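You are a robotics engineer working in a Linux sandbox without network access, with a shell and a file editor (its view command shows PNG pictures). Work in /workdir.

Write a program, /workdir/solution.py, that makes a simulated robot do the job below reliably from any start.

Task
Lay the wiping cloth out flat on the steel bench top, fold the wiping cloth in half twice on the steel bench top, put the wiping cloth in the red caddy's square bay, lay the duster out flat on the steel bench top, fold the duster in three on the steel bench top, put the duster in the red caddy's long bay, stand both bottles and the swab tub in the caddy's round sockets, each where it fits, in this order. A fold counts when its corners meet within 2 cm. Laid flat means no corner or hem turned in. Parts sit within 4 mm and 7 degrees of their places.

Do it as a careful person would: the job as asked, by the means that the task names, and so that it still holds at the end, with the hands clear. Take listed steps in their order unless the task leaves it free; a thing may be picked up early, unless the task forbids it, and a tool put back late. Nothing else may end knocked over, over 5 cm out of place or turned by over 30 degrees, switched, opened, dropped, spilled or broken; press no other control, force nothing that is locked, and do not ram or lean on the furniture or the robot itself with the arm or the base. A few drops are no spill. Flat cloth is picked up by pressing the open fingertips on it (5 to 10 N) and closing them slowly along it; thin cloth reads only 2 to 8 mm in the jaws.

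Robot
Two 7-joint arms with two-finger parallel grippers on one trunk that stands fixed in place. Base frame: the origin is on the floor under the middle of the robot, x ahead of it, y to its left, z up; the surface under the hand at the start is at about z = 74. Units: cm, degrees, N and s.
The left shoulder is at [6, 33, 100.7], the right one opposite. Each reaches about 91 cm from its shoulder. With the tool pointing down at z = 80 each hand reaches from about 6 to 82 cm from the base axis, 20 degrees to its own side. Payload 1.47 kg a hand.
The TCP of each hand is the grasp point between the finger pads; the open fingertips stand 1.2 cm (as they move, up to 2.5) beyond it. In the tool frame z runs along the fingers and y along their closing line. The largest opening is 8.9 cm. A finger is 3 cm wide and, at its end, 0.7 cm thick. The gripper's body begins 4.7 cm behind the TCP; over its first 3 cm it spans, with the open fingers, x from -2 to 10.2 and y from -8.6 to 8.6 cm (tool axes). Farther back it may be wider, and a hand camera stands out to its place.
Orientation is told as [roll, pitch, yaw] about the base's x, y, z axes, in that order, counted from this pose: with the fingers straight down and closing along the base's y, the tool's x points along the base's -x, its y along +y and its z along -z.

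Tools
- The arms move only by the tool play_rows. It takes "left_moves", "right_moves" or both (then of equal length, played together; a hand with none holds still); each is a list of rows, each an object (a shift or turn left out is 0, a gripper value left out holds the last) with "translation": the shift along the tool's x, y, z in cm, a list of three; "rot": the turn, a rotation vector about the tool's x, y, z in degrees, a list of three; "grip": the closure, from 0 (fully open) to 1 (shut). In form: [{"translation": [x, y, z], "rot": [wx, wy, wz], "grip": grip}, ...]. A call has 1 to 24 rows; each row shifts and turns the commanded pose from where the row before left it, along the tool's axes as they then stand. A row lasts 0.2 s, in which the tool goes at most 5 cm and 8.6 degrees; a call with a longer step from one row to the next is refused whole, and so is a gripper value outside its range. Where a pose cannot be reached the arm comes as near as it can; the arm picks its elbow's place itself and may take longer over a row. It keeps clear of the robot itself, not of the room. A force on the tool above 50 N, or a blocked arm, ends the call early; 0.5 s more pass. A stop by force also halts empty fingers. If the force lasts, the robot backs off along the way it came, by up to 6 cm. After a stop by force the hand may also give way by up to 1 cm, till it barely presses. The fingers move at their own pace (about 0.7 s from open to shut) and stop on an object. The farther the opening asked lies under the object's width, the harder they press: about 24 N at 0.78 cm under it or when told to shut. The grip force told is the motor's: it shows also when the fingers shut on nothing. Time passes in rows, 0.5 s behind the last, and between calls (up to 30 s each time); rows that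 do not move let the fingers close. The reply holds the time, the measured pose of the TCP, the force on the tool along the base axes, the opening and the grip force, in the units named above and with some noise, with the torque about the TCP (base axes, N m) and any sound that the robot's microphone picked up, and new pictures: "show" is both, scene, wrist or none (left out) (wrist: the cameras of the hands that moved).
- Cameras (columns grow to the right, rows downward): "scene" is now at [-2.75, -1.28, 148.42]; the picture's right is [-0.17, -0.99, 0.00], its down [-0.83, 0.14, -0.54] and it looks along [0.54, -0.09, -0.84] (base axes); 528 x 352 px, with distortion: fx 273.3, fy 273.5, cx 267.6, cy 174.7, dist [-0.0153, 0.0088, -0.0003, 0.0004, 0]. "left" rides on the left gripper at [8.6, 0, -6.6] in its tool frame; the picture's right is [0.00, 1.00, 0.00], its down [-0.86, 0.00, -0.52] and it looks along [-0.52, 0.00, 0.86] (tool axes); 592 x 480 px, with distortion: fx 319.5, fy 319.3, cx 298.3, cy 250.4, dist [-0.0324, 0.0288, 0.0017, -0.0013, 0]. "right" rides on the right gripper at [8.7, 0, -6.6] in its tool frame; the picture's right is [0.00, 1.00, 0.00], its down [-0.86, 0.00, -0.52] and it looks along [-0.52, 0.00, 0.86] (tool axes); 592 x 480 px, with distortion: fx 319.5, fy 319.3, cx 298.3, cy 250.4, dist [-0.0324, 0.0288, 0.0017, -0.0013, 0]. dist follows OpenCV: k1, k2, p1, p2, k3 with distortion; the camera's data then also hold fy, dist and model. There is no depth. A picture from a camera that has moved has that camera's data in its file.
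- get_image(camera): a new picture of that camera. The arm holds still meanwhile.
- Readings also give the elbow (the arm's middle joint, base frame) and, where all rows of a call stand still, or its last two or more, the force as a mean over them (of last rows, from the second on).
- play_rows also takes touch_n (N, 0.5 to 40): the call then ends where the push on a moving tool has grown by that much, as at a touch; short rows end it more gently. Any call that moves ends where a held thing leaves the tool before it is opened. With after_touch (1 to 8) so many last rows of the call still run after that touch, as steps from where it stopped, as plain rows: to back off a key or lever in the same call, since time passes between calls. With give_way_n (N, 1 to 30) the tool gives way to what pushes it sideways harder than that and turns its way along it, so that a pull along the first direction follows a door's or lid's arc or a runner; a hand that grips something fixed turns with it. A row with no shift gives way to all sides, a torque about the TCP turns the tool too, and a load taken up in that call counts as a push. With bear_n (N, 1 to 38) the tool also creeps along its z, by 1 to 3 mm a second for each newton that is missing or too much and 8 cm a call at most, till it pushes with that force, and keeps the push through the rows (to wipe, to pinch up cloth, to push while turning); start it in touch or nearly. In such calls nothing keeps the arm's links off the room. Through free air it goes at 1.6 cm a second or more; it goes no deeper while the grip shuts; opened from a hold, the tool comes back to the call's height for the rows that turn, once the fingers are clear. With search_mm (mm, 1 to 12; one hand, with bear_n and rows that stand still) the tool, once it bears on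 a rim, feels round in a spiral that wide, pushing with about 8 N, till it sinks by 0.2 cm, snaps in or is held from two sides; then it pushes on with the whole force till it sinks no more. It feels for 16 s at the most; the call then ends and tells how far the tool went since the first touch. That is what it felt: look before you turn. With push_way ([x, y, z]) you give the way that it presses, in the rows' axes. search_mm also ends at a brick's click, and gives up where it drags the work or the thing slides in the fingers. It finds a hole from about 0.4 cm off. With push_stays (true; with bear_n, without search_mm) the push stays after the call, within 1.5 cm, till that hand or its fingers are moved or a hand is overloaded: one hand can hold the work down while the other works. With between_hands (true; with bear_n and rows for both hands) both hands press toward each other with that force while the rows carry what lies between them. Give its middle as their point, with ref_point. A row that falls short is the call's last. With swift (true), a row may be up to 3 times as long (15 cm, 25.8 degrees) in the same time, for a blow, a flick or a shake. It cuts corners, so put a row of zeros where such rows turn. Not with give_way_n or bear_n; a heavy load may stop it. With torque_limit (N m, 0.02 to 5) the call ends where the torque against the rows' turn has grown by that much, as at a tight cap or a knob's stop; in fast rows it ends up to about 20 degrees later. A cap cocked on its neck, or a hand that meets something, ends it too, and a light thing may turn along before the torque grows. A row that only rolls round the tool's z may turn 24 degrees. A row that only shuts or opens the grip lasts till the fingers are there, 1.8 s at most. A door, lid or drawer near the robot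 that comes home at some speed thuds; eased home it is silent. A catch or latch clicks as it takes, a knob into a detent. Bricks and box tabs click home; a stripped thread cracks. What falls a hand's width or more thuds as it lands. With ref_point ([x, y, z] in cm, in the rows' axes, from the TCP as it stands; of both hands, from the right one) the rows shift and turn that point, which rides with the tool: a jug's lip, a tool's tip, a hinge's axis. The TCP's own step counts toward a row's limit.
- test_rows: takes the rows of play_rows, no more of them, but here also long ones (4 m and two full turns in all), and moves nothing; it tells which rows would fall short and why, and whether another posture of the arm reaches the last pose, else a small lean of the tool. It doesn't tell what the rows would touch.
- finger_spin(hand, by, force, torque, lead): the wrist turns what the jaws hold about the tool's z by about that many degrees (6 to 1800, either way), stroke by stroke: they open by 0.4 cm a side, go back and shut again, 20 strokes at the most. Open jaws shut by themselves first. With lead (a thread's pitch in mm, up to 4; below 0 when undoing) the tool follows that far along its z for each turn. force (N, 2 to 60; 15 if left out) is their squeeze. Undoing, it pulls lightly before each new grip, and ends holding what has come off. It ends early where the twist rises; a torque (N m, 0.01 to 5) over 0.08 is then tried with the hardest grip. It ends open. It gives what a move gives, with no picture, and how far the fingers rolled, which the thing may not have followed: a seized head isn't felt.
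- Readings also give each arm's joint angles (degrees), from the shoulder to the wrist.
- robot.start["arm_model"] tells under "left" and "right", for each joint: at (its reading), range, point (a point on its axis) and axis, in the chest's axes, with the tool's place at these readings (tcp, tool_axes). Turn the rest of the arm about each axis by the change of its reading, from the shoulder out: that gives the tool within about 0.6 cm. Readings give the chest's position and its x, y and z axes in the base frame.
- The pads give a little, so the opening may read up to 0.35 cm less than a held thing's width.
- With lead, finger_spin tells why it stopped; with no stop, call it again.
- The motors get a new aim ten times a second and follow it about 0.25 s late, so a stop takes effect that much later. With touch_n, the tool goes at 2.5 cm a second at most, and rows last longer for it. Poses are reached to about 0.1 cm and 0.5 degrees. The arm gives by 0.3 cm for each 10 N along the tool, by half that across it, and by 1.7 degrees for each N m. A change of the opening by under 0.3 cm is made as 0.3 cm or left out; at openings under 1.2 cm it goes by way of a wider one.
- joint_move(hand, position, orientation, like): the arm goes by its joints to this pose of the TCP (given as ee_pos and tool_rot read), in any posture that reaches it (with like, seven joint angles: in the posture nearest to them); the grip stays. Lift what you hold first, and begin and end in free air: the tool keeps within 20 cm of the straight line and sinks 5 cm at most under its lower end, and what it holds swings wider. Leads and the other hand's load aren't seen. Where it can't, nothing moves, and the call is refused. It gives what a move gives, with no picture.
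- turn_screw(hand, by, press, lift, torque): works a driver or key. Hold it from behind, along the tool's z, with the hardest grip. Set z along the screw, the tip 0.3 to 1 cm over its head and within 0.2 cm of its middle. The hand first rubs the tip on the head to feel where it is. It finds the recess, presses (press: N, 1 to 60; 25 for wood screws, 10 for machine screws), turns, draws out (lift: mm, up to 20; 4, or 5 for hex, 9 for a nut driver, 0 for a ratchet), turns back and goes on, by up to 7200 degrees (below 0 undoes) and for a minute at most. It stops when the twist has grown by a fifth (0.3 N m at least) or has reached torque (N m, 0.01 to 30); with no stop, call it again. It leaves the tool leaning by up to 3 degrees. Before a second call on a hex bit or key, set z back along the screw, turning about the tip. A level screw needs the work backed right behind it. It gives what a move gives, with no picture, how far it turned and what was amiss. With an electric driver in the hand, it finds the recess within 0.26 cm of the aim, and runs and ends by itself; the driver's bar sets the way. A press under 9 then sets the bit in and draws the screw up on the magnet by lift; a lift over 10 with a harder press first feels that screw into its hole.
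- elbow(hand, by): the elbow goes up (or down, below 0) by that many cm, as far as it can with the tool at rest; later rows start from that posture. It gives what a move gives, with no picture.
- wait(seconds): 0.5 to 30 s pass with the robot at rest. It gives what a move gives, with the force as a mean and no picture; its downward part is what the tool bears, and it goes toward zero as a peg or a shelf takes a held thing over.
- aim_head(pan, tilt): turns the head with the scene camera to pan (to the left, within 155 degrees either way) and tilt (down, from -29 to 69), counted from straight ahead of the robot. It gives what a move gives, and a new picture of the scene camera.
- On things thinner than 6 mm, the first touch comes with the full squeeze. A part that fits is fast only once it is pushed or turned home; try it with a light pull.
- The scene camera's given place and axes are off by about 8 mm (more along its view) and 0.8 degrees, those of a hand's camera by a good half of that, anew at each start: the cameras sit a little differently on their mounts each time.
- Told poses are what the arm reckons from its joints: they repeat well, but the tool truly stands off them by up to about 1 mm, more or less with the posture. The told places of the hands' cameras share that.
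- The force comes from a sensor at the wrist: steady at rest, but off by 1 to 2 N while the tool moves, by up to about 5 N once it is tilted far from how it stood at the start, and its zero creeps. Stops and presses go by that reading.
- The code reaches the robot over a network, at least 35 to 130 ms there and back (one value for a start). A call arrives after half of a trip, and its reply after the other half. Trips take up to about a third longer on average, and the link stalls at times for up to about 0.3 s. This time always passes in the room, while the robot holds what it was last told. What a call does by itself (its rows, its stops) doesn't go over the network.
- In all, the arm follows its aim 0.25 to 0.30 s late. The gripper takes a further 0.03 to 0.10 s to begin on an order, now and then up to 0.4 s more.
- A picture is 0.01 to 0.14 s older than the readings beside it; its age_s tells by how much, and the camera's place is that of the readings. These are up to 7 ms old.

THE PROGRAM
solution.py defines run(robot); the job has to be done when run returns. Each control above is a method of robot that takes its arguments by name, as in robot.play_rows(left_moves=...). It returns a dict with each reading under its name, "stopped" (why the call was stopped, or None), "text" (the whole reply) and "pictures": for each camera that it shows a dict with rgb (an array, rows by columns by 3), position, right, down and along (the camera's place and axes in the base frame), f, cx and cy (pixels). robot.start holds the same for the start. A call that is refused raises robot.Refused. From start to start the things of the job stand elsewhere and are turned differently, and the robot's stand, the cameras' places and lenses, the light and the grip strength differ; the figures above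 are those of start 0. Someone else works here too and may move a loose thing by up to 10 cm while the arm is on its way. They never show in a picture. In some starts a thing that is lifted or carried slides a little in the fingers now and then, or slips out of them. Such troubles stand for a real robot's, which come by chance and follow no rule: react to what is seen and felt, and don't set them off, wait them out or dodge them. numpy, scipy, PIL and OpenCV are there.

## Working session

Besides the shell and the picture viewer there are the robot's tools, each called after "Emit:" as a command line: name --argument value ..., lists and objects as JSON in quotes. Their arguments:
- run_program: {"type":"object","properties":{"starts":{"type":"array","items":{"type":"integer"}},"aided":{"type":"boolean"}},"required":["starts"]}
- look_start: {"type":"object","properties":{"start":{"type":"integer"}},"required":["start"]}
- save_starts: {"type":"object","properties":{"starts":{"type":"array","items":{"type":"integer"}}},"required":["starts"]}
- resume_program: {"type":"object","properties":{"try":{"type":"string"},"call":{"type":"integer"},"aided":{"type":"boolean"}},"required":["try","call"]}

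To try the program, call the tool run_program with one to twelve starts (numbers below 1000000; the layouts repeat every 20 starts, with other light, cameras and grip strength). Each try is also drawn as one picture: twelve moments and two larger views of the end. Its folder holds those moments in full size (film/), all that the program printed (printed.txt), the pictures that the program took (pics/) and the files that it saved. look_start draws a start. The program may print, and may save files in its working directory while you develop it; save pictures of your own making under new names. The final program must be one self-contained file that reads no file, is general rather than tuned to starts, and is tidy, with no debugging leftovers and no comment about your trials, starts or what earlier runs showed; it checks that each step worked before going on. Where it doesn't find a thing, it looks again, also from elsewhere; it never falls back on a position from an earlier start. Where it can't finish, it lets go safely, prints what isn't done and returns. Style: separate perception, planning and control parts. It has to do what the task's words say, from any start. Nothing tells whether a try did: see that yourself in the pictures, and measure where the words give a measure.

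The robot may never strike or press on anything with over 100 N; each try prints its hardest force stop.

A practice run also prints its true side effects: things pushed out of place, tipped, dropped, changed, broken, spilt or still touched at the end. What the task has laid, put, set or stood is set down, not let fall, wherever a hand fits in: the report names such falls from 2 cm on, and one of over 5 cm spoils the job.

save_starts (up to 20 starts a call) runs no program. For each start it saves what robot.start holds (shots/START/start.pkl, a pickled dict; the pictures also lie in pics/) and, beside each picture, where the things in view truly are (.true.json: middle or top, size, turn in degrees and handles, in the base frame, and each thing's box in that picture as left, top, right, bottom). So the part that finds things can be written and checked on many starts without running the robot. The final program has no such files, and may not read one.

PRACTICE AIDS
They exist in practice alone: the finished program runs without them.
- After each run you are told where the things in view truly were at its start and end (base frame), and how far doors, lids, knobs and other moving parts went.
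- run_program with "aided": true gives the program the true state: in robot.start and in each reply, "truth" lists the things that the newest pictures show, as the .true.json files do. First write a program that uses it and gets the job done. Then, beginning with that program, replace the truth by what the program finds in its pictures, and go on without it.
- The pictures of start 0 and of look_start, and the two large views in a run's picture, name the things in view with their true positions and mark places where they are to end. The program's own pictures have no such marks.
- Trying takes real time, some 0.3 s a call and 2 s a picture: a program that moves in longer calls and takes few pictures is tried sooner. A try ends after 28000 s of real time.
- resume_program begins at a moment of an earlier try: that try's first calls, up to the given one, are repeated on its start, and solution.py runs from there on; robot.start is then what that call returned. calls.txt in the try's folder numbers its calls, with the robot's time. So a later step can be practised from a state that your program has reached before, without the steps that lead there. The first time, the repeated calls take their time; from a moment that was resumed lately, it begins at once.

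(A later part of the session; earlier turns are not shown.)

```bash
cd /workdir; python3 -c "
import cv2,numpy as np
ims=[cv2.imread(f'shots/{i}/pics/000_left.png') for i in [1,2,5,6,13,16]]
rows=[np.hstack(ims[r*3:r*3+3]) for r in range(2)]
cv2.imwrite(f'pics/m0.png',np.vstack(rows))
im=cv2.imread('shots/0/pics/000_left.png')[0:320,220:500]
cv2.imwrite('pics/m1.png',cv2.resize(im,None,fx=3,fy=3,interpolation=cv2.INTER_CUBIC))
import json
for i in range(20):
    T={}
    for c in ['left','right','scene']:
        for t in json.load(open(f'shots/{i}/pics/000_{c}.true.json'))['things']: T[t['name']]=t
    for n in ['wiping cloth','duster']: print(i,n[:3],T[n]['own_corners'])
"
```

```text
0 wip [[28.6, 28.5, 74.2], [30.3, 18.9, 74.1], [39.1, 6.9, 74.1], [39.1, 27.9, 74.1]]
0 dus [[55.7, 29.6, 74.5], [56.5, 20.4, 74.1], [58.2, 7.1, 74.1], [54.9, 22.5, 77.9]]
1 wip [[30.4, 50.2, 74.1], [28.0, 41.1, 74.1], [34.7, 30.1, 74.1], [44.9, 46.2, 74.1]]
1 dus [[57.4, 48.3, 74.3], [57.0, 40.3, 74.1], [58.4, 28.7, 74.1], [58.3, 43.8, 77.0]]
2 wip [[30.5, 57.6, 74.1], [30.5, 49.3, 74.1], [34.3, 38.5, 74.1], [41.5, 54.3, 74.1]]
2 dus [[57.7, 58.6, 74.4], [56.5, 50.8, 74.1], [52.8, 38.2, 74.1], [56.4, 52.6, 79.0]]
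3 wip [[29.8, 38.1, 74.1], [27.4, 27.8, 74.1], [32.5, 15.9, 74.1], [43.6, 35.8, 74.1]]
3 dus [[54.3, 34.2, 74.5], [55.4, 25.6, 74.1], [55.7, 14.0, 74.1], [56.5, 29.2, 77.5]]
4 wip [[32.2, 30.1, 74.1], [29.7, 20.4, 74.1], [36.2, 10.8, 74.1], [44.6, 25.3, 74.1]]
4 dus [[56.0, 34.2, 74.4], [58.0, 25.7, 74.1], [63.1, 16.2, 74.1], [58.7, 27.8, 77.8]]
5 wip [[28.9, 45.6, 74.1], [26.5, 35.2, 74.1], [37.4, 26.6, 74.1], [45.3, 42.9, 74.1]]
5 dus [[59.1, 42.1, 74.4], [57.7, 34.2, 74.2], [53.5, 22.6, 74.1], [59.9, 36.1, 78.1]]
6 wip [[35.0, 26.6, 74.1], [35.2, 17.2, 74.1], [42.5, 8.4, 74.1], [50.5, 24.4, 74.1]]
6 dus [[65.5, 25.9, 74.5], [61.7, 17.6, 74.1], [58.6, 7.8, 74.1], [61.7, 20.0, 79.5]]
7 wip [[30.1, 36.5, 74.1], [30.6, 27.5, 74.1], [38.3, 17.5, 74.1], [44.2, 35.6, 74.1]]
7 dus [[59.3, 42.3, 74.4], [61.1, 33.0, 74.1], [60.6, 22.0, 74.1], [61.5, 35.7, 78.7]]
8 wip [[30.5, 35.7, 74.1], [30.3, 26.2, 74.1], [34.8, 16.7, 74.1], [42.2, 31.1, 74.1]]
8 dus [[55.7, 33.5, 74.4], [53.5, 24.9, 74.2], [55.0, 13.9, 74.1], [54.6, 27.2, 78.1]]
9 wip [[28.6, 47.0, 74.1], [26.2, 37.9, 74.1], [35.9, 27.2, 74.1], [42.2, 45.9, 74.1]]
9 dus [[63.0, 46.3, 74.4], [57.5, 37.3, 74.1], [54.8, 28.0, 74.1], [56.7, 38.4, 78.2]]
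10 wip [[35.6, 41.6, 74.1], [36.0, 32.5, 74.1], [43.3, 24.0, 74.1], [48.6, 41.2, 74.1]]
10 dus [[62.9, 40.7, 74.5], [63.4, 32.0, 74.1], [67.8, 22.0, 74.1], [65.6, 35.3, 77.6]]
11 wip [[45.4, 42.0, 74.1], [44.1, 32.8, 74.1], [54.2, 22.0, 74.1], [56.5, 39.8, 74.1]]
11 dus [[73.0, 46.9, 74.4], [71.3, 38.0, 74.1], [70.6, 25.0, 74.5], [71.2, 42.0, 77.3]]
12 wip [[37.3, 28.1, 74.1], [32.3, 20.2, 74.1], [40.8, 7.7, 74.1], [49.7, 23.9, 74.1]]
12 dus [[62.7, 35.9, 74.5], [60.0, 27.8, 74.1], [59.6, 16.8, 74.1], [61.6, 30.2, 78.1]]
13 wip [[29.2, 43.5, 74.1], [25.8, 34.1, 74.1], [35.4, 24.5, 74.1], [43.5, 39.3, 74.1]]
13 dus [[61.9, 51.9, 74.5], [56.2, 44.8, 74.1], [51.5, 35.0, 74.1], [59.7, 47.0, 78.4]]
14 wip [[32.1, 38.0, 74.1], [29.4, 28.9, 74.1], [36.0, 18.1, 74.2], [43.8, 33.3, 74.1]]
14 dus [[59.7, 39.9, 74.3], [58.7, 31.6, 74.2], [57.3, 18.5, 74.1], [59.7, 33.1, 77.6]]
15 wip [[41.5, 50.1, 74.1], [38.3, 40.8, 74.1], [39.2, 26.9, 74.1], [54.4, 43.9, 74.1]]
15 dus [[71.8, 49.1, 74.3], [68.8, 40.9, 74.1], [66.5, 29.9, 74.1], [70.5, 43.8, 77.5]]
16 wip [[36.9, 43.0, 74.1], [36.4, 33.5, 74.1], [43.3, 21.7, 74.1], [54.2, 36.7, 74.1]]
16 dus [[65.4, 44.9, 74.4], [63.6, 36.3, 74.1], [63.2, 25.4, 74.1], [65.6, 38.8, 78.4]]
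17 wip [[36.0, 31.8, 74.1], [35.4, 22.6, 74.1], [38.5, 10.8, 74.1], [49.5, 27.4, 74.1]]
17 dus [[66.6, 42.3, 74.3], [66.5, 32.8, 74.1], [65.4, 20.0, 74.1], [67.3, 34.6, 78.9]]
18 wip [[35.1, 29.9, 74.1], [36.7, 18.4, 74.1], [46.5, 10.8, 74.1], [49.9, 31.6, 74.1]]
18 dus [[67.9, 35.1, 74.4], [66.7, 26.9, 74.1], [62.8, 15.5, 74.1], [54.4, 29.1, 74.1]]
19 wip [[35.6, 29.5, 74.2], [35.1, 18.6, 74.1], [43.2, 9.9, 74.1], [52.2, 22.2, 74.1]]
19 dus [[64.1, 34.9, 74.5], [62.0, 26.0, 74.1], [63.6, 14.2, 74.6], [62.3, 28.9, 79.3]]
```

View /workdir/pics/m0.png

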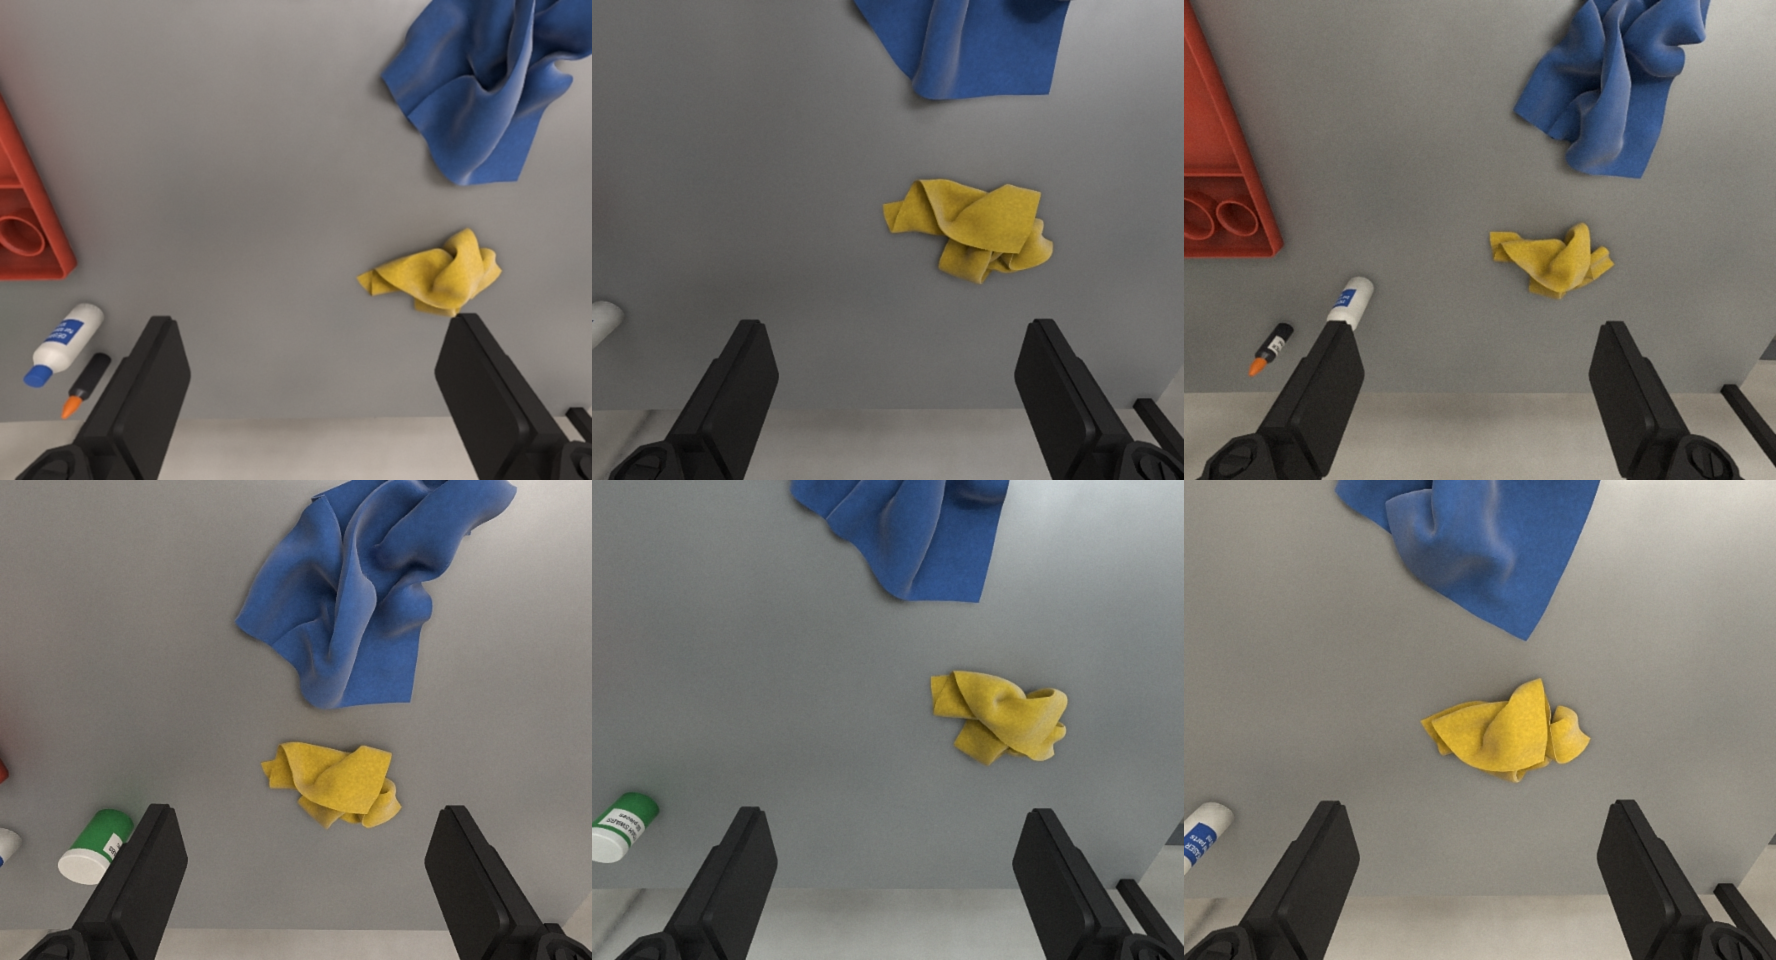

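View /workdir/pics/m1.png

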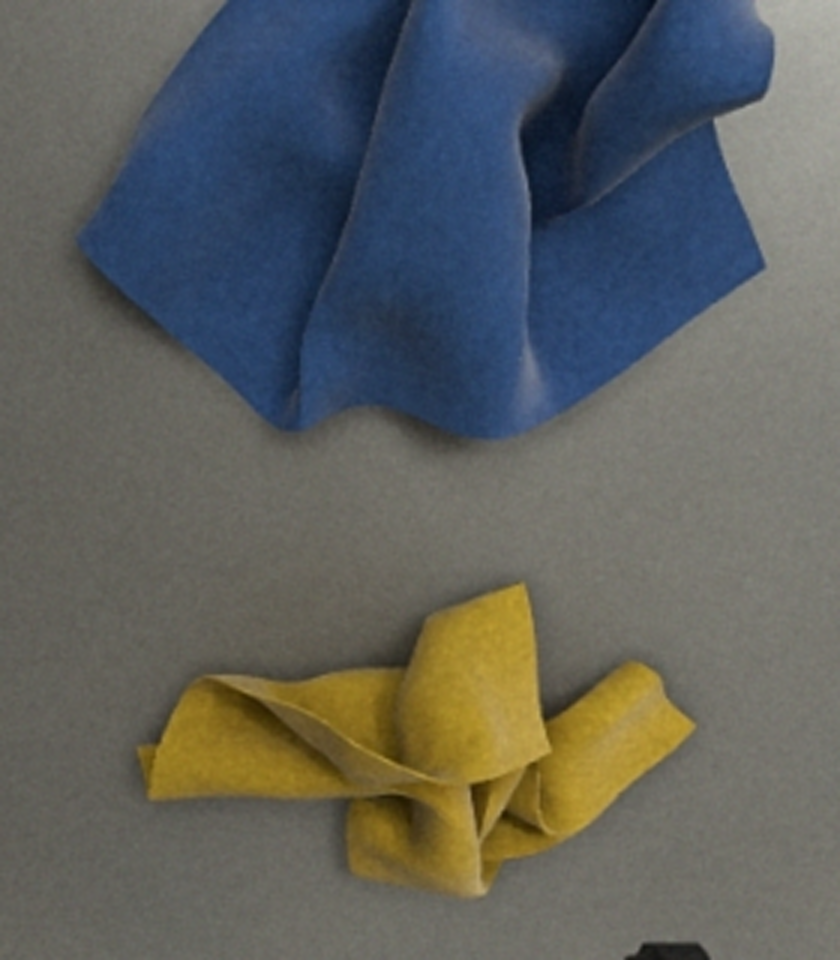

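Emit:
look_start --start 11

```text
time: 0.0
left_ee_pos: [41.83, 19.74, 104.26]
left_tool_rot: [0.1, 0.0, -0.1]
left_wrist_force: [0.0, 0.0, 0.0]
left_torque: [0.0, 0.0, 0.0]
left_grip_width: 8.89
left_finger_force: 0.0
left_joint angles: [38.5, -19.6, -15.5, 123.4, -5.3, 75.7, -154.9]
left_elbow: [2.89, 37.2, 130.0]
right_ee_pos: [36.9, -58.49, 107.04]
right_tool_rot: [0.0, 0.0, 0.0]
right_wrist_force: [0.0, 0.0, 0.0]
right_torque: [0.0, 0.0, 0.0]
right_grip_width: 8.89
right_finger_force: 0.1
right_joint angles: [-49.9, -15.5, 8.9, 115.8, 2.4, 79.5, 138.3]
right_elbow: [4.82, -30.29, 130.3]
chest position: [0.01, -0.0, 100.72]
chest axes: [[1.0, -0.0002, 0.0], [0.0002, 1.0, 0.0], [0.0, 0.0, 1.0]]
head pan, tilt: [2.8, 50.0]
pictures: runs/002_start11/pics/000_scene.png, runs/002_start11/pics/000_right.png, runs/002_start11/pics/000_left.png
```

View /workdir/runs/002_start11/pics/000_right.png

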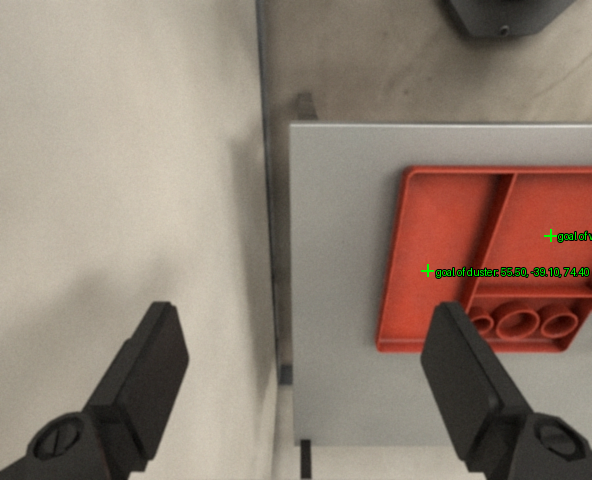

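```bash
mkdir -p /workdir/dev; cd /workdir; cat > dev/lib0.py <<'EOF'
import math, time, pickle
import numpy as np, cv2
from scipy.spatial.transform import Rotation as Rot

DOWN = np.diag([-1.0, 1.0, -1.0])
HANDS = ("left", "right")

def rpy(roll=0, pitch=0, yaw=0):
    return Rot.from_euler("xyz", [roll, pitch, yaw], degrees=True).as_matrix() @ DOWN

class Bot:
    def __init__(self, robot):
        self.r = robot
        self.s = dict(robot.start)
        self.grip = {h: 1 - self.s[h + "_grip_width"] / 8.9 for h in HANDS}
        self.n = 0
    def call(self, name, **kw):
        rep = getattr(self.r, name)(**kw)
        self.s.update(rep); self.n += 1
        if rep.get("stopped"): print("  stopped:", rep["stopped"])
        return rep
    def pos(self, h): return np.array(self.s[h + "_ee_pos"], float)
    def rot(self, h): return rpy(*self.s[h + "_tool_rot"])
    def rows(self, h, poses):
        p, R = self.pos(h), self.rot(h); out = []
        for q, Q, g in poses:
            row = {"translation": (R.T @ (q - p)).tolist(), "rot": np.degrees(Rot.from_matrix(R.T @ Q).as_rotvec()).tolist()}
            if g is not None: row["grip"] = float(np.clip(g, 0, 1))
            out.append(row); p, R = q, Q
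        return out
    def play(self, paths, **kw):
        n = max(len(v) for v in paths.values()); rep = None
        for i in range(0, n, 24):
            rep = self.call("play_rows", **{h + "_moves": self.rows(h, v[i:i + 24]) for h, v in paths.items()}, **kw)
            if rep.get("stopped"): break
        return rep
    def go(self, step=4.0, turn=7.5, kw={}, **targets):
        """targets: hand=[(pos, R or None, grip or None), ...]"""
        targets = {h: (v if isinstance(v, list) else [v]) for h, v in targets.items()}
        cur = {h: (self.pos(h), self.rot(h)) for h in targets}; paths = {h: [] for h in targets}
        for k in range(len(next(iter(targets.values())))):
            n = 1; seg = {}
            for h, v in targets.items():
                q, Q, g = v[k]; p, R = cur[h]
                q = p if q is None else np.array(q, float); Q = R if Q is None else Q
                rv = Rot.from_matrix(R.T @ Q).as_rotvec()
                n = max(n, math.ceil(np.linalg.norm(q - p) / step), math.ceil(np.degrees(np.linalg.norm(rv)) / turn))
                seg[h] = (p, R, q, rv, g); cur[h] = (q, Q)
            for h, (p, R, q, rv, g) in seg.items():
                for i in range(1, n + 1):
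                    paths[h].append((p + (q - p) * i / n, R @ Rot.from_rotvec(rv * i / n).as_matrix(), g))
        return self.play(paths, **kw)
    def st(self, tag, h):
        s = self.s
        print(f"[{self.n}] t={s['time']:.1f} real={time.time()-T0:.0f} {tag}: pos {s[h+'_ee_pos']} rot {s[h+'_tool_rot']} F {s[h+'_wrist_force']} w {s[h+'_grip_width']} gf {s[h+'_finger_force']}", flush=True)
    def look(self, cam):
        rep = self.call("get_image", camera=cam)
        for t in rep.get("truth", []) if isinstance(rep.get("truth"), list) else (rep.get("truth") or {}).get("things", []):
            if "own_corners" in t: print("    truth", t["name"], t["own_corners"], "open", t["lies_open"], "top", t["top_z"])
        return rep
T0 = time.time()
EOF
cat > dev/e1.py <<'EOF'
def run(robot):
    import os
    print(os.getcwd(), os.listdir('.'))
    b = Bot(robot)
    print(type(robot.start.get("truth")), str(robot.start.get("truth"))[:300])
    h = "left"
    b.go(left=([45, -5, 82], rpy(), 0)); b.st("above", h)
    for g in [0, 0.3, 0.55, 0.75, 1.0]:
        b.go(left=([45, -5, 77.5], rpy(), g))
        b.call("play_rows", left_moves=[{"grip": g}])
        rep = b.go(left=([45, -5, 74.5], rpy(), g), step=0.25, kw=dict(touch_n=3)); b.st(f"touch g={g}", h)
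        if g == 0: print(rep["text"])
        b.go(left=([45, -5, 77.5], rpy(), g))
    b.go(left=[([45, -5, 86], rpy(), 0.4), ([38.3, 25.5, 86], rpy(), 0.4), ([38.3, 25.5, 77.5], rpy(), 0.4)]); b.st("at corner", h)
    b.look("left")
    rep = b.call("play_rows", left_moves=[{}] * 4, bear_n=7); b.st("bear", h); print(rep["text"])
    rep = b.call("play_rows", left_moves=[{"grip": 0.4 + 0.6 * i / 10} for i in range(1, 11)] + [{}] * 2, bear_n=7); b.st("pinch", h); print(rep["text"])
    b.look("left")
    b.go(left=([38.3, 25.5, 82], rpy(), 1), step=2); b.st("lift", h)
    b.look("left")
    b.go(left=([42, 15, 122], rpy(), 1), step=3); b.st("lift", h)
    b.look("left"); b.look("scene")
    b.go(right=([40, -35, 105], rpy(roll=45, yaw=0) @ Rot.from_euler('z', -90, degrees=True).as_matrix(), 0)); b.st("right", "right")
    b.look("right")
    b.go(left=[([42, -5, 112], rpy(), 1), ([40, 35, 80], rpy(), 1)], step=3); b.st("lay", h)
    b.go(left=[([40, 35, 80], rpy(), 0.3)]*4); b.go(left=([25, 15, 118], rpy(), 0)); b.st("look", h)
    b.look("left"); b.look("scene")
EOF
cat dev/lib0.py dev/e1.py > solution.py
```

```text
(no output)
```

Emit:
run_program --starts '[0]' --aided true

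```text
start 0: the program ran to its end; ended at 60 s after 39 calls; force stops 0; side effects: none; picture: runs/003_start0/film.png
truly, at the start (base frame, cm): wiping cloth middle [32.4, 20.4, 75.8], its own corners [[28.6, 28.5, 74.2], [30.3, 18.9, 74.1], [39.1, 6.9, 74.1], [39.1, 27.9, 74.1]], 34% lying open; steel bench top top [56.0, -10.0, 74.0], turned -90.0 degrees; red caddy's square bay top [34.4, -38.0, 74.4], turned -90.0 degrees; duster middle [56.7, 19.1, 75.8], its own corners [[55.7, 29.6, 74.5], [56.5, 20.4, 74.1], [58.2, 7.1, 74.1], [54.9, 22.5, 77.9]], 24% lying open; red caddy's long bay top [40.5, -54.1, 74.4], turned -90.0 degrees; degreaser bottle middle [67.1, -54.5, 79.8], turned -174.0 degrees; swab tub middle [69.4, -25.1, 77.8], turned 173.0 degrees; primer bottle middle [79.9, -36.3, 79.0], turned -106.0 degrees; caddy middle [40.5, -44.5, 75.5], turned -90.0 degrees
truly, at the end (base frame, cm): wiping cloth middle [42.0, 17.6, 74.9], its own corners [[33.8, 19.7, 74.1], [46.4, 4.9, 74.2], [37.2, 10.8, 75.1], [40.5, 38.0, 75.0]], 55% lying open; steel bench top top [56.0, -10.0, 74.0], turned -90.0 degrees; red caddy's square bay top [34.4, -38.0, 74.4], turned -90.0 degrees; duster middle [56.7, 19.1, 75.8], its own corners [[55.7, 29.6, 74.5], [56.5, 20.4, 74.1], [58.2, 7.1, 74.1], [54.9, 22.5, 77.9]], 24% lying open; red caddy's long bay top [40.5, -54.1, 74.4], turned -90.0 degrees; degreaser bottle middle [67.1, -54.5, 79.8], turned -174.0 degrees; swab tub middle [69.4, -25.1, 77.8], turned 173.0 degrees; primer bottle middle [79.9, -36.3, 79.0], turned -106.0 degrees; caddy middle [40.5, -44.5, 75.5], turned -90.0 degrees
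4.9, -18.7, -34.0, 112.7, -10.4, 83.1, 133.9]
right_elbow: [0.1, -34.5, 129.8]
left joints allow a turn about the tool's z of: [0.0, -340.0]
chest position: [-0.02, -0.01, 100.69]
chest axes: [[1.0, 0.0, 0.0002], [0.0, 1.0, 0.0001], [-0.0002, -0.0001, 1.0]]
head pan, tilt: [-9.8, 57.1]
    truth wiping cloth [[28.6, 28.5, 74.2], [30.3, 18.9, 74.1], [39.1, 6.9, 74.1], [39.0, 25.7, 76.3]] open 0.34 top 79.8
    truth duster [[55.7, 29.6, 74.5], [56.5, 20.4, 74.1], [58.2, 7.1, 74.1], [54.9, 22.5, 77.9]] open 0.24 top 81.1
[27] t=40.3 real=37 lift: pos [38.18, 25.54, 81.63] rot [0.3, -0.2, -0.1] F [-0.3, 0.0, 0.1] w 0.67 gf 18.3
    truth wiping cloth [[28.6, 28.5, 74.2], [30.3, 18.9, 74.1], [39.1, 6.9, 74.1], [38.7, 26.0, 81.3]] open 0.34 top 81.6
    truth duster [[55.7, 29.6, 74.5], [56.5, 20.4, 74.1], [58.2, 7.1, 74.1], [54.9, 22.5, 77.9]] open 0.24 top 81.1
[29] t=44.0 real=45 lift: pos [42.01, 15.02, 121.96] rot [0.3, 0.1, 0.3] F [0.0, -0.3, -0.2] w 0.67 gf 18.1
    truth wiping cloth [[38.5, 16.0, 94.1], [44.4, 18.1, 81.8], [39.3, 9.4, 96.4], [42.6, 15.4, 121.7]] open 0.14 top 121.9
    truth duster [[55.7, 29.6, 74.5], [56.5, 20.4, 74.1], [58.2, 7.1, 74.1], [54.9, 22.5, 77.9]] open 0.24 top 81.1
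    truth wiping cloth [[38.4, 16.3, 94.2], [44.2, 19.1, 81.9], [39.6, 10.0, 96.1], [42.6, 15.4, 121.7]] open 0.14 top 121.9
    truth duster [[55.7, 29.6, 74.5], [56.5, 20.4, 74.1], [58.2, 7.1, 74.1], [54.9, 22.5, 77.9]] open 0.24 top 81.1
[32] t=47.7 real=52 right: pos [39.99, -34.98, 105.0] rot [0.1, -44.8, 90.0] F [0.5, -0.7, 0.7] w 8.9 gf 0.1
    truth wiping cloth [[38.5, 17.6, 94.2], [45.3, 19.8, 81.9], [40.0, 9.1, 96.2], [42.6, 15.5, 121.7]] open 0.15 top 121.9
    truth duster [[55.7, 29.6, 74.5], [56.5, 20.4, 74.1], [58.2, 7.1, 74.1], [54.9, 22.5, 77.9]] open 0.24 top 81.1
[35] t=54.8 real=66 lay: pos [39.91, 34.94, 80.06] rot [0.3, 0.3, -0.3] F [0.3, -0.5, -0.1] w 0.67 gf 18.3
[37] t=59.4 real=70 look: pos [25.07, 14.88, 117.87] rot [0.1, -0.1, -0.2] F [0.5, -0.3, -0.2] w 8.9 gf 0.1
    truth wiping cloth [[33.8, 19.7, 74.1], [46.4, 4.9, 74.2], [37.2, 10.8, 75.1], [40.5, 38.0, 75.0]] open 0.55 top 77.5
    truth duster [[55.7, 29.6, 74.5], [56.5, 20.4, 74.1], [58.2, 7.1, 74.1], [54.9, 22.5, 77.9]] open 0.24 top 81.1
    truth wiping cloth [[33.8, 19.7, 74.1], [46.4, 4.9, 74.2], [37.2, 10.8, 75.1], [40.5, 38.0, 75.0]] open 0.55 top 77.5
    truth duster [[55.7, 29.6, 74.5], [56.5, 20.4, 74.1], [58.2, 7.1, 74.1], [54.9, 22.5, 77.9]] open 0.24 top 81.1
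```

```bash
cd /workdir; ls -R runs/003_start0 | head -60; head -c 6000 runs/003_start0/printed.txt; cat runs/003_start0/calls.txt | head -50 | cut -c1-200
```

```text
runs/003_start0:
calls.txt
film
film.png
pics
printed.txt
solution.py

runs/003_start0/film:
00_0s.png
01_7s.png
02_13s.png
03_23s.png
04_28s.png
05_33s.png
06_39s.png
07_44s.png
08_44s.png
09_59s.png
10_60s.png
11_60s.png

runs/003_start0/pics:
000_left.json
000_left.png
000_right.json
000_right.png
000_scene.json
000_scene.png
028_left.json
028_left.png
033_left.json
033_left.png
035_left.json
035_left.png
038_left.json
038_left.png
039_scene.json
039_scene.png
041_right.json
041_right.png
048_left.json
048_left.png
049_scene.json
049_scene.png
/workdir/runs/003_start0 ['.link', 'solution.py', 'printed.txt', 'pics']
<class 'list'> [{'name': 'wiping cloth', 'centre': [32.4, 20.4, 75.8], 'corners': [[43.9, 12.1, 74.2], [39.1, 27.9, 74.1], [24.5, 28.3, 74.6], [38.2, 6.0, 74.8]], 'top_z': 79.9, 'own_corners': [[28.6, 28.5, 74.2], [30.3, 18.9, 74.1], [39.1, 6.9, 74.1], [39.1, 27.9, 74.1]], 'lies_open': 0.34}, {'name': 'steel bench
[1] t=2.0 real=2 above: pos [45.0, -5.05, 82.02] rot [0.1, 0.0, -0.2] F [-0.1, -0.1, 0.2] w 8.9 gf 0.1
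  stopped: stopped in row 11 (left hand): the force on the tool changed by as much as was asked; the commanded pose now lies on the row's line, as far along as the tool got
[4] t=6.8 real=4 touch g=0: pos [44.94, -4.98, 75.25] rot [-0.1, -0.1, -0.1] F [-0.2, 0.5, 0.5] w 8.9 gf 0.0
time: 6.8
left_ee_pos: [44.94, -4.98, 75.25]
left_tool_rot: [-0.1, -0.1, -0.1]
left_wrist_force: [-0.2, 0.5, 0.5]
left_torque: [-0.01, 0.0, 0.0]
left_grip_width: 8.9
left_finger_force: 0.0
left_joint angles: [36.4, 32.5, 8.2, 111.1, -7.3, 36.8, -130.8]
left_elbow: [21.71, 20.49, 122.61]
right_ee_pos: [28.59, -66.1, 108.59]
right_tool_rot: [0.0, 0.1, 0.0]
right_wrist_force: [0.1, 0.0, 0.1]
right_torque: [0.0, 0.01, 0.0]
right_grip_width: 8.9
right_finger_force: 0.0
right_joint angles: [-14.8, -18.7, -34.0, 112.7, -10.4, 83.1, 133.9]
right_elbow: [0.11, -34.51, 129.79]
left joints allow a turn about the tool's z of: [70.0, -350.0]
chest position: [-0.0, -0.0, 100.69]
chest axes: [[1.0, 0.0, 0.0], [0.0, 1.0, 0.0], [0.0, 0.0, 1.0]]
head pan, tilt: [-9.8, 57.1]
stopped in row 11 (left hand): the force on the tool changed by as much as was asked; the commanded pose now lies on the row's line, as far along as the tool got
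  stopped: stopped in row 7 (left hand): the force on the tool changed by as much as was asked; the commanded pose now lies on the row's line, as far along as the tool got
[8] t=11.8 real=7 touch g=0.3: pos [45.02, -5.0, 76.08] rot [0.3, 0.1, -0.1] F [0.3, 0.1, 0.6] w 6.21 gf 0.1
  stopped: stopped in row 7 (left hand): the force on the tool changed by as much as was asked; the commanded pose now lies on the row's line, as far along as the tool got
[12] t=17.1 real=11 touch g=0.55: pos [45.0, -5.03, 76.44] rot [0.2, -0.3, -0.1] F [-0.2, 0.5, 0.5] w 4.0 gf 0.2
  stopped: stopped in row 7 (left hand): the force on the tool changed by as much as was asked; the commanded pose now lies on the row's line, as far along as the tool got
[16] t=22.2 real=14 touch g=0.75: pos [45.07, -5.13, 76.53] rot [0.2, 0.1, -0.1] F [0.0, 0.1, 0.4] w 2.21 gf 0.1
  stopped: stopped in row 7 (left hand): the force on the tool changed by as much as was asked; the commanded pose now lies on the row's line, as far along as the tool got
[20] t=27.5 real=17 touch g=1.0: pos [45.04, -5.01, 76.44] rot [0.1, 0.1, 0.2] F [0.1, 0.2, 0.3] w 0.0 gf 19.1
[22] t=31.9 real=20 at corner: pos [38.22, 25.48, 77.4] rot [-0.4, 0.0, 0.2] F [0.4, 0.1, 0.0] w 5.31 gf 0.0
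    truth wiping cloth [[28.6, 28.5, 74.2], [30.3, 18.9, 74.1], [39.1, 6.9, 74.1], [39.1, 27.9, 74.1]] open 0.34 top 79.9
    truth duster [[55.7, 29.6, 74.5], [56.5, 20.4, 74.1], [58.2, 7.1, 74.1], [54.9, 22.5, 77.9]] open 0.24 top 81.1
[24] t=33.5 real=24 bear: pos [38.28, 25.49, 76.33] rot [-0.5, -0.2, 0.2] F [-0.1, 0.3, 2.1] w 5.31 gf 0.3
time: 33.5
left_ee_pos: [38.28, 25.49, 76.33]
left_tool_rot: [-0.5, -0.2, 0.2]
left_wrist_force: [-0.1, 0.3, 2.1]
left_mean force: [0.18, 0.15, 0.84]
left_torque: [-0.07, 0.0, 0.0]
left_grip_width: 5.31
left_finger_force: 0.3
left_joint angles: [14.7, 0.6, -1.6, 157.7, 1.2, 21.4, -167.8]
left_elbow: [11.4, 31.7, 129.9]
right_ee_pos: [28.58, -66.09, 108.59]
right_tool_rot: [0.0, 0.1, 0.0]
right_wrist_force: [-0.1, -0.6, 0.0]
right_mean force: [-0.13, -0.47, 0.1]
right_torque: [0.08, -0.02, 0.0]
right_grip_width: 8.9
right_finger_force: 0.0
right_joint angles: [-14.9, -18.7, -34.0, 112.7, -10.4, 83.1, 133.9]
right_elbow: [0.1, -34.5, 129.8]
left joints allow a turn about the tool's z of: [0.0, -340.0]
chest position: [-0.0, -0.0, 100.69]
chest axes: [[1.0, 0.0, 0.0], [0.0, 1.0, 0.0], [0.0, 0.0, 1.0]]
head pan, tilt: [-9.8, 57.1]
[25] t=38.8 real=33 pinch: pos [38.42, 25.36, 76.6] rot [-0.6, 0.0, 0.0] F [-1.9, -1.3, 9.5] w 0.67 gf 18.4
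time: 38.8
left_ee_pos: [38.42, 25.36, 76.6]
left_tool_rot: [-0.6, 0.0, 0.0]
left_wrist_force: [-1.9, -1.3, 9.5]
left_mean force: [-0.16, -1.57, 7.58]
left_torque: [-0.16, 0.01, -0.01]
left_grip_width: 0.67
left_finger_force: 18.4
left_joint angles: [14.7, 0.4, -1.5, 157.2, 1.6, 22.3, -168.4]
left_elbow: [11.3, 31.81, 130.0]
right_ee_pos: [28.57, -66.11, 108.59]
right_tool_rot: [0.0, 0.1, 0.0]
right_wrist_force: [-0.2, -0.7, 0.3]
right_mean force: [-0.12, -0.54, 0.06]
right_torque: [0.1, -0.03, 0.0]
right_grip_width: 8.9
right_finger_force: 0.0
right_joint angles: [-14.9, -18.7, -34.0, 112.7, -10.4, 83.1, 133.9]
right_elbow: [0.1, -34.5, 129.8]
left joints allow a turn about the tool's z of: [0.0, -340.0]
chest position: [-0.02, -0.01, 100.69]
chest axes: [[1.0, 0.0, 0.0002], [0.0, 1.0, 0.0001], [-0.0002, -0.0001, 1.0]]
head pan, tilt: [-9.8, 57.1]
    truth wiping cloth [[28.6, 28.5, 74.2], [30.3, 18.9, 74.1], [39.1, 6.9, 74.1], [39.0, 25.7, 76.3]] open 0.34 top 79.8
    truth duster [[55.7, 29.6, 74.5], [56.5, 20.4, 74.1], [58.2, 7.1, 74.1], [54.9, 22.5, 77.9]] open 0.24 top 81.1
[27] t=40.3 real=37 lift: pos [38.18, 25.54, 81.63] rot [0.3, -0.2, -0.1] F [-0.3, 0.0, 0.1] w 0.67 gf 18.3
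    truth wiping cloth [[28.6, 28.5, 74.2], [30.3, 18.9, 74.1], [39.1, 6.9, 74.1], [38.7, 26.0, 81.3]] open 0.34 top 81.6
    truth duster [[55.7, 29.6, 74.5], [56.5, 20.4, 74.1], [58.2, 7.1, 74.1], [54.9, 22.5, 77.9]] open 0.24 top 81.1
[29] t=44.0 real=45 lift: pos [42.01, 15.02, 121.96] rot [0.3, 0.1, 0.3] F [0.0, -0.3, -0.2] w 0.67 gf 18.1
    truth wiping cloth [[38.5, 16.0, 94.1], [44.4, 18.1, 81.8], [39.3, 9.4, 96.4], [42.6, 15.4, 121.7]] open 0.14 top 121.9
    truth duster [[55.7, 29.6, 74.5], [56.5, 20.4, 74.1], [58.2, 7.1, 74.1], [54.9, 21 2.0 s play_rows
2 3.1 s play_rows
3 4.0 s play_rows
4 6.8 s play_rows
5 7.9 s play_rows
6 8.8 s play_rows
7 9.7 s play_rows
8 11.8 s play_rows
9 12.7 s play_rows
10 14.2 s play_rows
11 15.0 s play_rows
12 17.1 s play_rows
13 17.9 s play_rows
14 19.4 s play_rows
15 20.3 s play_rows
16 22.2 s play_rows
17 23.1 s play_rows
18 24.6 s play_rows
19 25.5 s play_rows
20 27.5 s play_rows
21 28.4 s play_rows
22 31.9 s play_rows
23 32.0 s get_image
24 33.5 s play_rows
25 38.8 s play_rows
26 38.9 s get_image
27 40.3 s play_rows
28 40.5 s get_image
29 44.0 s play_rows
30 44.1 s get_image
31 44.2 s get_image
32 47.7 s play_rows
33 47.9 s get_image
34 53.5 s play_rows
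35 54.8 s play_rows
36 56.3 s play_rows
37 59.4 s play_rows
38 59.5 s get_image
39 59.7 s get_image
```

View /workdir/runs/003_start0/film.png

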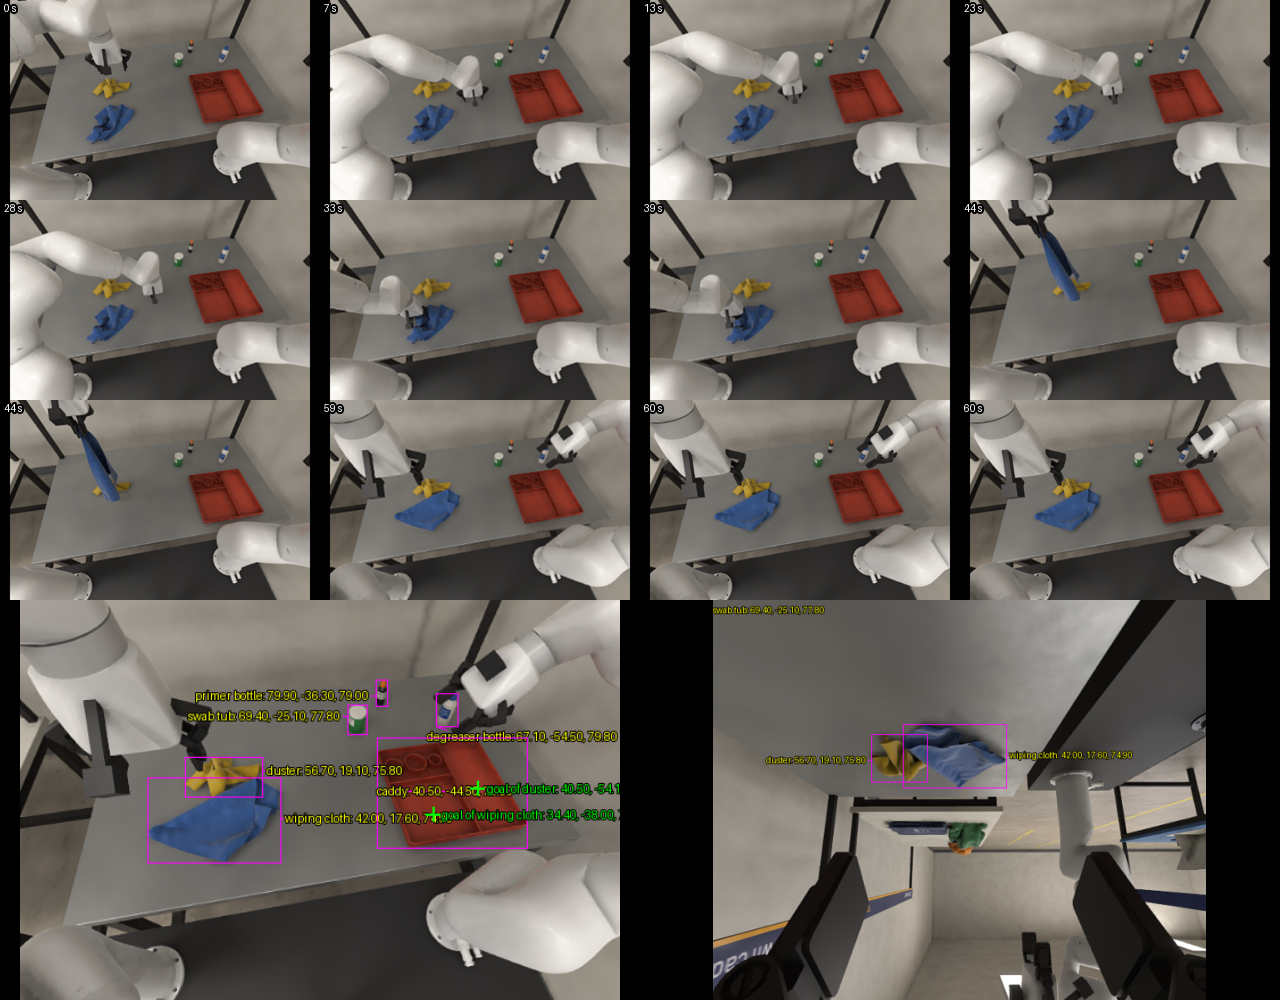

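```bash
cd /workdir; cat > dev/mont.py <<'EOF'
import sys,cv2,numpy as np,glob,os
def mont(files,out,cols=3,w=592,h=480,label=True):
    ims=[]
    for f in files:
        im=cv2.imread(f) if isinstance(f,str) else f
        s=min(w/im.shape[1],h/im.shape[0]); im=cv2.resize(im,None,fx=s,fy=s,interpolation=cv2.INTER_AREA if s<1 else cv2.INTER_CUBIC)
        c=np.zeros((h,w,3),np.uint8); c[:im.shape[0],:im.shape[1]]=im
        if label and isinstance(f,str): cv2.putText(c,'/'.join(f.split('/')[-3::2]).replace('.png','') if '/pics/' in f or '/film/' in f else '/'.join(f.split('/')[-2:]),(4,14),0,0.45,(255,255,255),1)
        ims.append(c)
    while len(ims)%cols: ims.append(np.zeros((h,w,3),np.uint8))
    cv2.imwrite(out,np.vstack([np.hstack(ims[i:i+cols]) for i in range(0,len(ims),cols)]))
if __name__=='__main__':
    a=sys.argv[1:]; cols=int(a[0]); w=int(a[1]); mont(a[2:],'/workdir/pics/m.png',cols,w,int(w*480/592))
EOF
cd runs/003_start0/pics; python3 /workdir/dev/mont.py 3 592 028_left.png 033_left.png 035_left.png 038_left.png 041_right.png 048_left.png
```

```text
(no output)
```

View /workdir/pics/m.png

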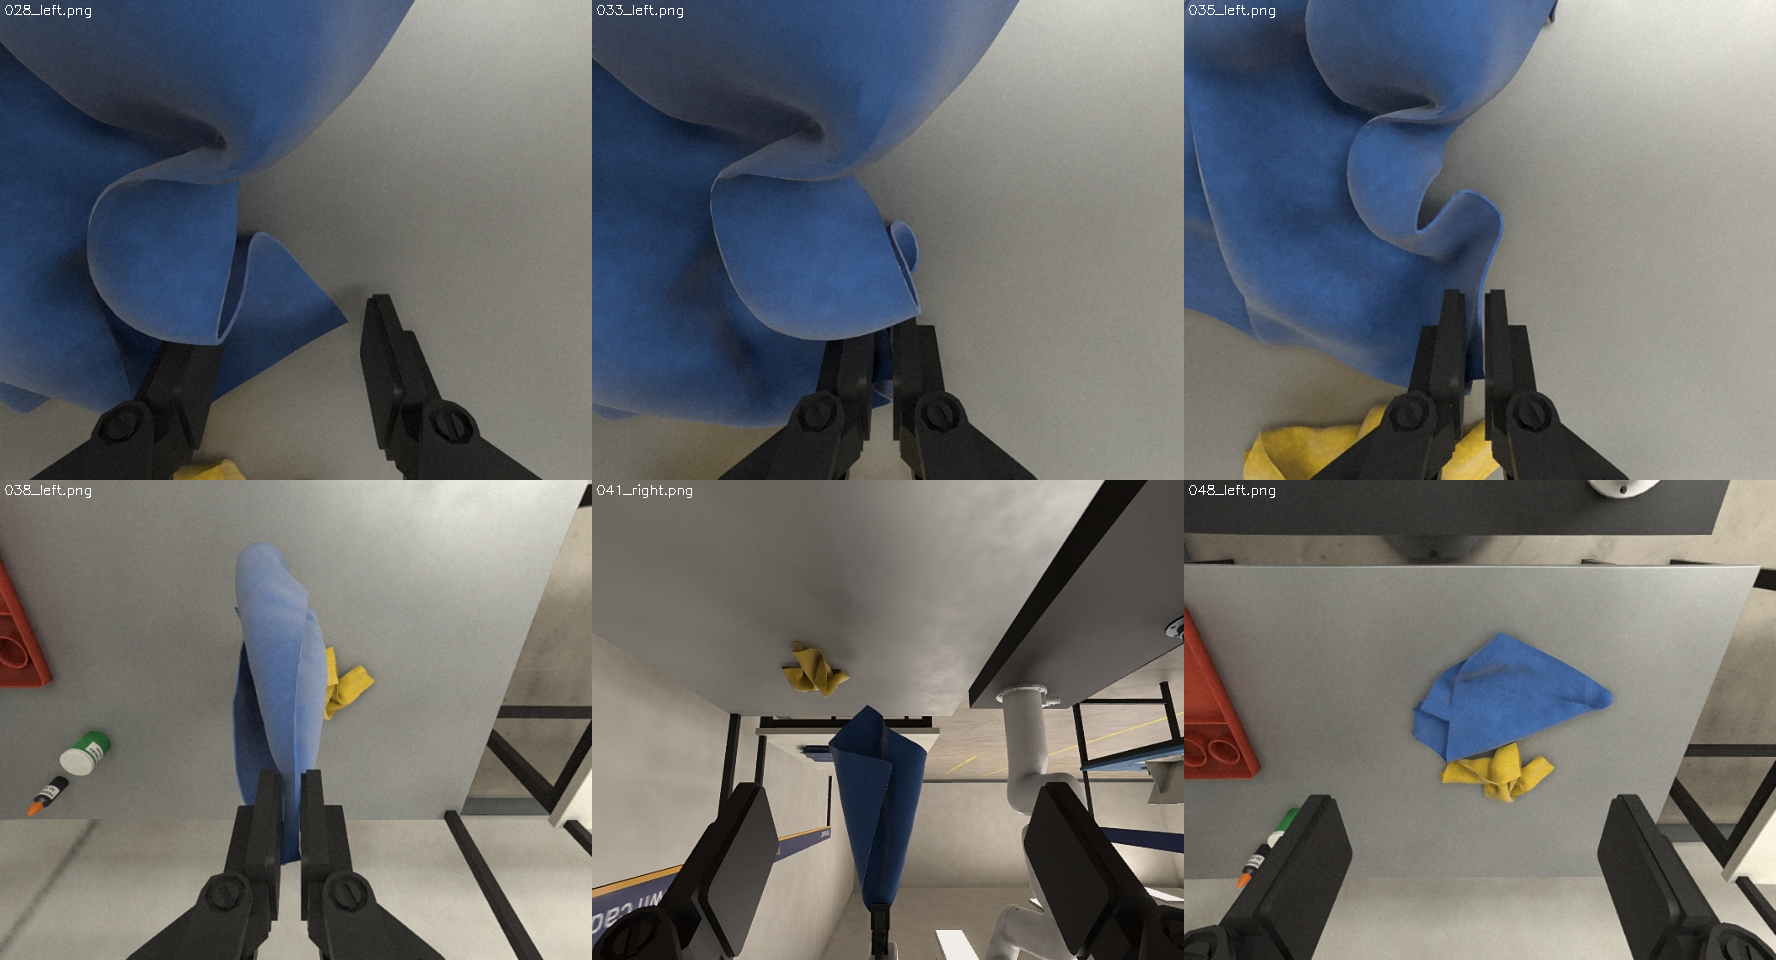

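```bash
cd /workdir; which gcc g++ cc clang; python3 -c "import numba" 2>&1 | tail -1; pip list 2>/dev/null | head -30; cat > dev/kin.py <<'EOF'
import numpy as np, pickle
from scipy.spatial.transform import Rotation as Rot
class Kin:
    def __init__(s, m, chest):
        s.at=np.radians(m['at']); s.lim=np.radians(m['range']); s.p=np.array(m['point'])+chest; s.a=np.array(m['axis']); s.a/=np.linalg.norm(s.a,axis=1)[:,None]
        s.tcp=np.array(m['tcp'])+chest; s.R=np.array(m['tool_axes']).T
    def fk(s,q):
        R=np.eye(3); t=np.zeros(3); P=[];A=[]
        for i in range(7):
            P.append(R@s.p[i]+t); A.append(R@s.a[i])
            Ri=Rot.from_rotvec(s.a[i]*(q[i]-s.at[i])).as_matrix()
            t=R@(s.p[i]-Ri@s.p[i])+t; R=R@Ri
        return R@s.tcp+t, R@s.R, np.array(P), np.array(A)
    def ik(s,p,R,q=None):
        q=s.at.copy() if q is None else q.copy()
        for _ in range(80):
            x,X,P,A=s.fk(q); e=np.r_[p-x,30*Rot.from_matrix(R@X.T).as_rotvec()]
            if np.linalg.norm(e)<.05: break
            J=np.r_[np.cross(A,x-P).T,30*A.T]
            dq=J.T@np.linalg.solve(J@J.T+4*np.eye(6),e); dq*=min(1,.3/np.abs(dq).max())
            q=np.clip(q+dq,s.lim[:,0],s.lim[:,1])
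        return q,np.linalg.norm(e)
if __name__=='__main__':
    st=pickle.load(open('shots/0/start.pkl','rb'))
    k=Kin(st['arm_model']['left'],np.array(st['chest position']))
    D=np.diag([-1.,1,-1])
    x,X,P,A=k.fk(k.at); print(P, x)
    print('links',np.linalg.norm(P[3]-P[0]),np.linalg.norm(P[4]-P[3]),np.linalg.norm(P[6]-P[4]),np.linalg.norm(x-P[6]))
    for tilt in [0,15,30,45,60]:
      for z in [76.5,85,95,105,115,125]:
        R=Rot.from_euler('y',-tilt,degrees=True).as_matrix()@D
        ok=[r for r in range(10,100,2) if k.ik(np.array([6+r,33,z]),R)[1]<.2]
        print(tilt,z,min(ok),max(ok))
EOF
python3 dev/kin.py
```

```text
ModuleNotFoundError: No module named 'numba'
[[  6.    33.   100.69]
 [  6.    33.   100.69]
 [  3.61  34.25 129.87]
 [  8.15  31.65 130.35]
 [ 38.4   14.33 126.13]
 [ 38.4   14.33 126.13]
 [ 45.    10.56 116.43]] [ 45.    10.55 101.45]
links 29.76844974129489 35.11201076554859 12.323266612388133 14.980003337783328
0 76.5 22 70
0 85 18 70
0 95 10 68
0 105 10 40
0 115 10 40
0 125 10 36
15 76.5 20 78
15 85 26 76
15 95 12 74
15 105 10 70
15 115 10 46
15 125 10 42
30 76.5 36 82
30 85 32 82
30 95 26 82
30 105 10 78
30 115 10 72
30 125 10 50
45 76.5 30 86
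45 85 36 86
45 95 10 86
45 105 10 84
45 115 10 80
45 125 10 56
60 76.5 26 86
60 85 10 88
60 95 10 90
60 105 10 88
60 115 10 86
60 125 10 82which: no gcc in (/usr/local/sbin:/usr/local/bin:/usr/sbin:/usr/bin:/sbin:/bin)
which: no g++ in (/usr/local/sbin:/usr/local/bin:/usr/sbin:/usr/bin:/sbin:/bin)
which: no cc in (/usr/local/sbin:/usr/local/bin:/usr/sbin:/usr/bin:/sbin:/bin)
which: no clang in (/usr/local/sbin:/usr/local/bin:/usr/sbin:/usr/bin:/sbin:/bin)
```

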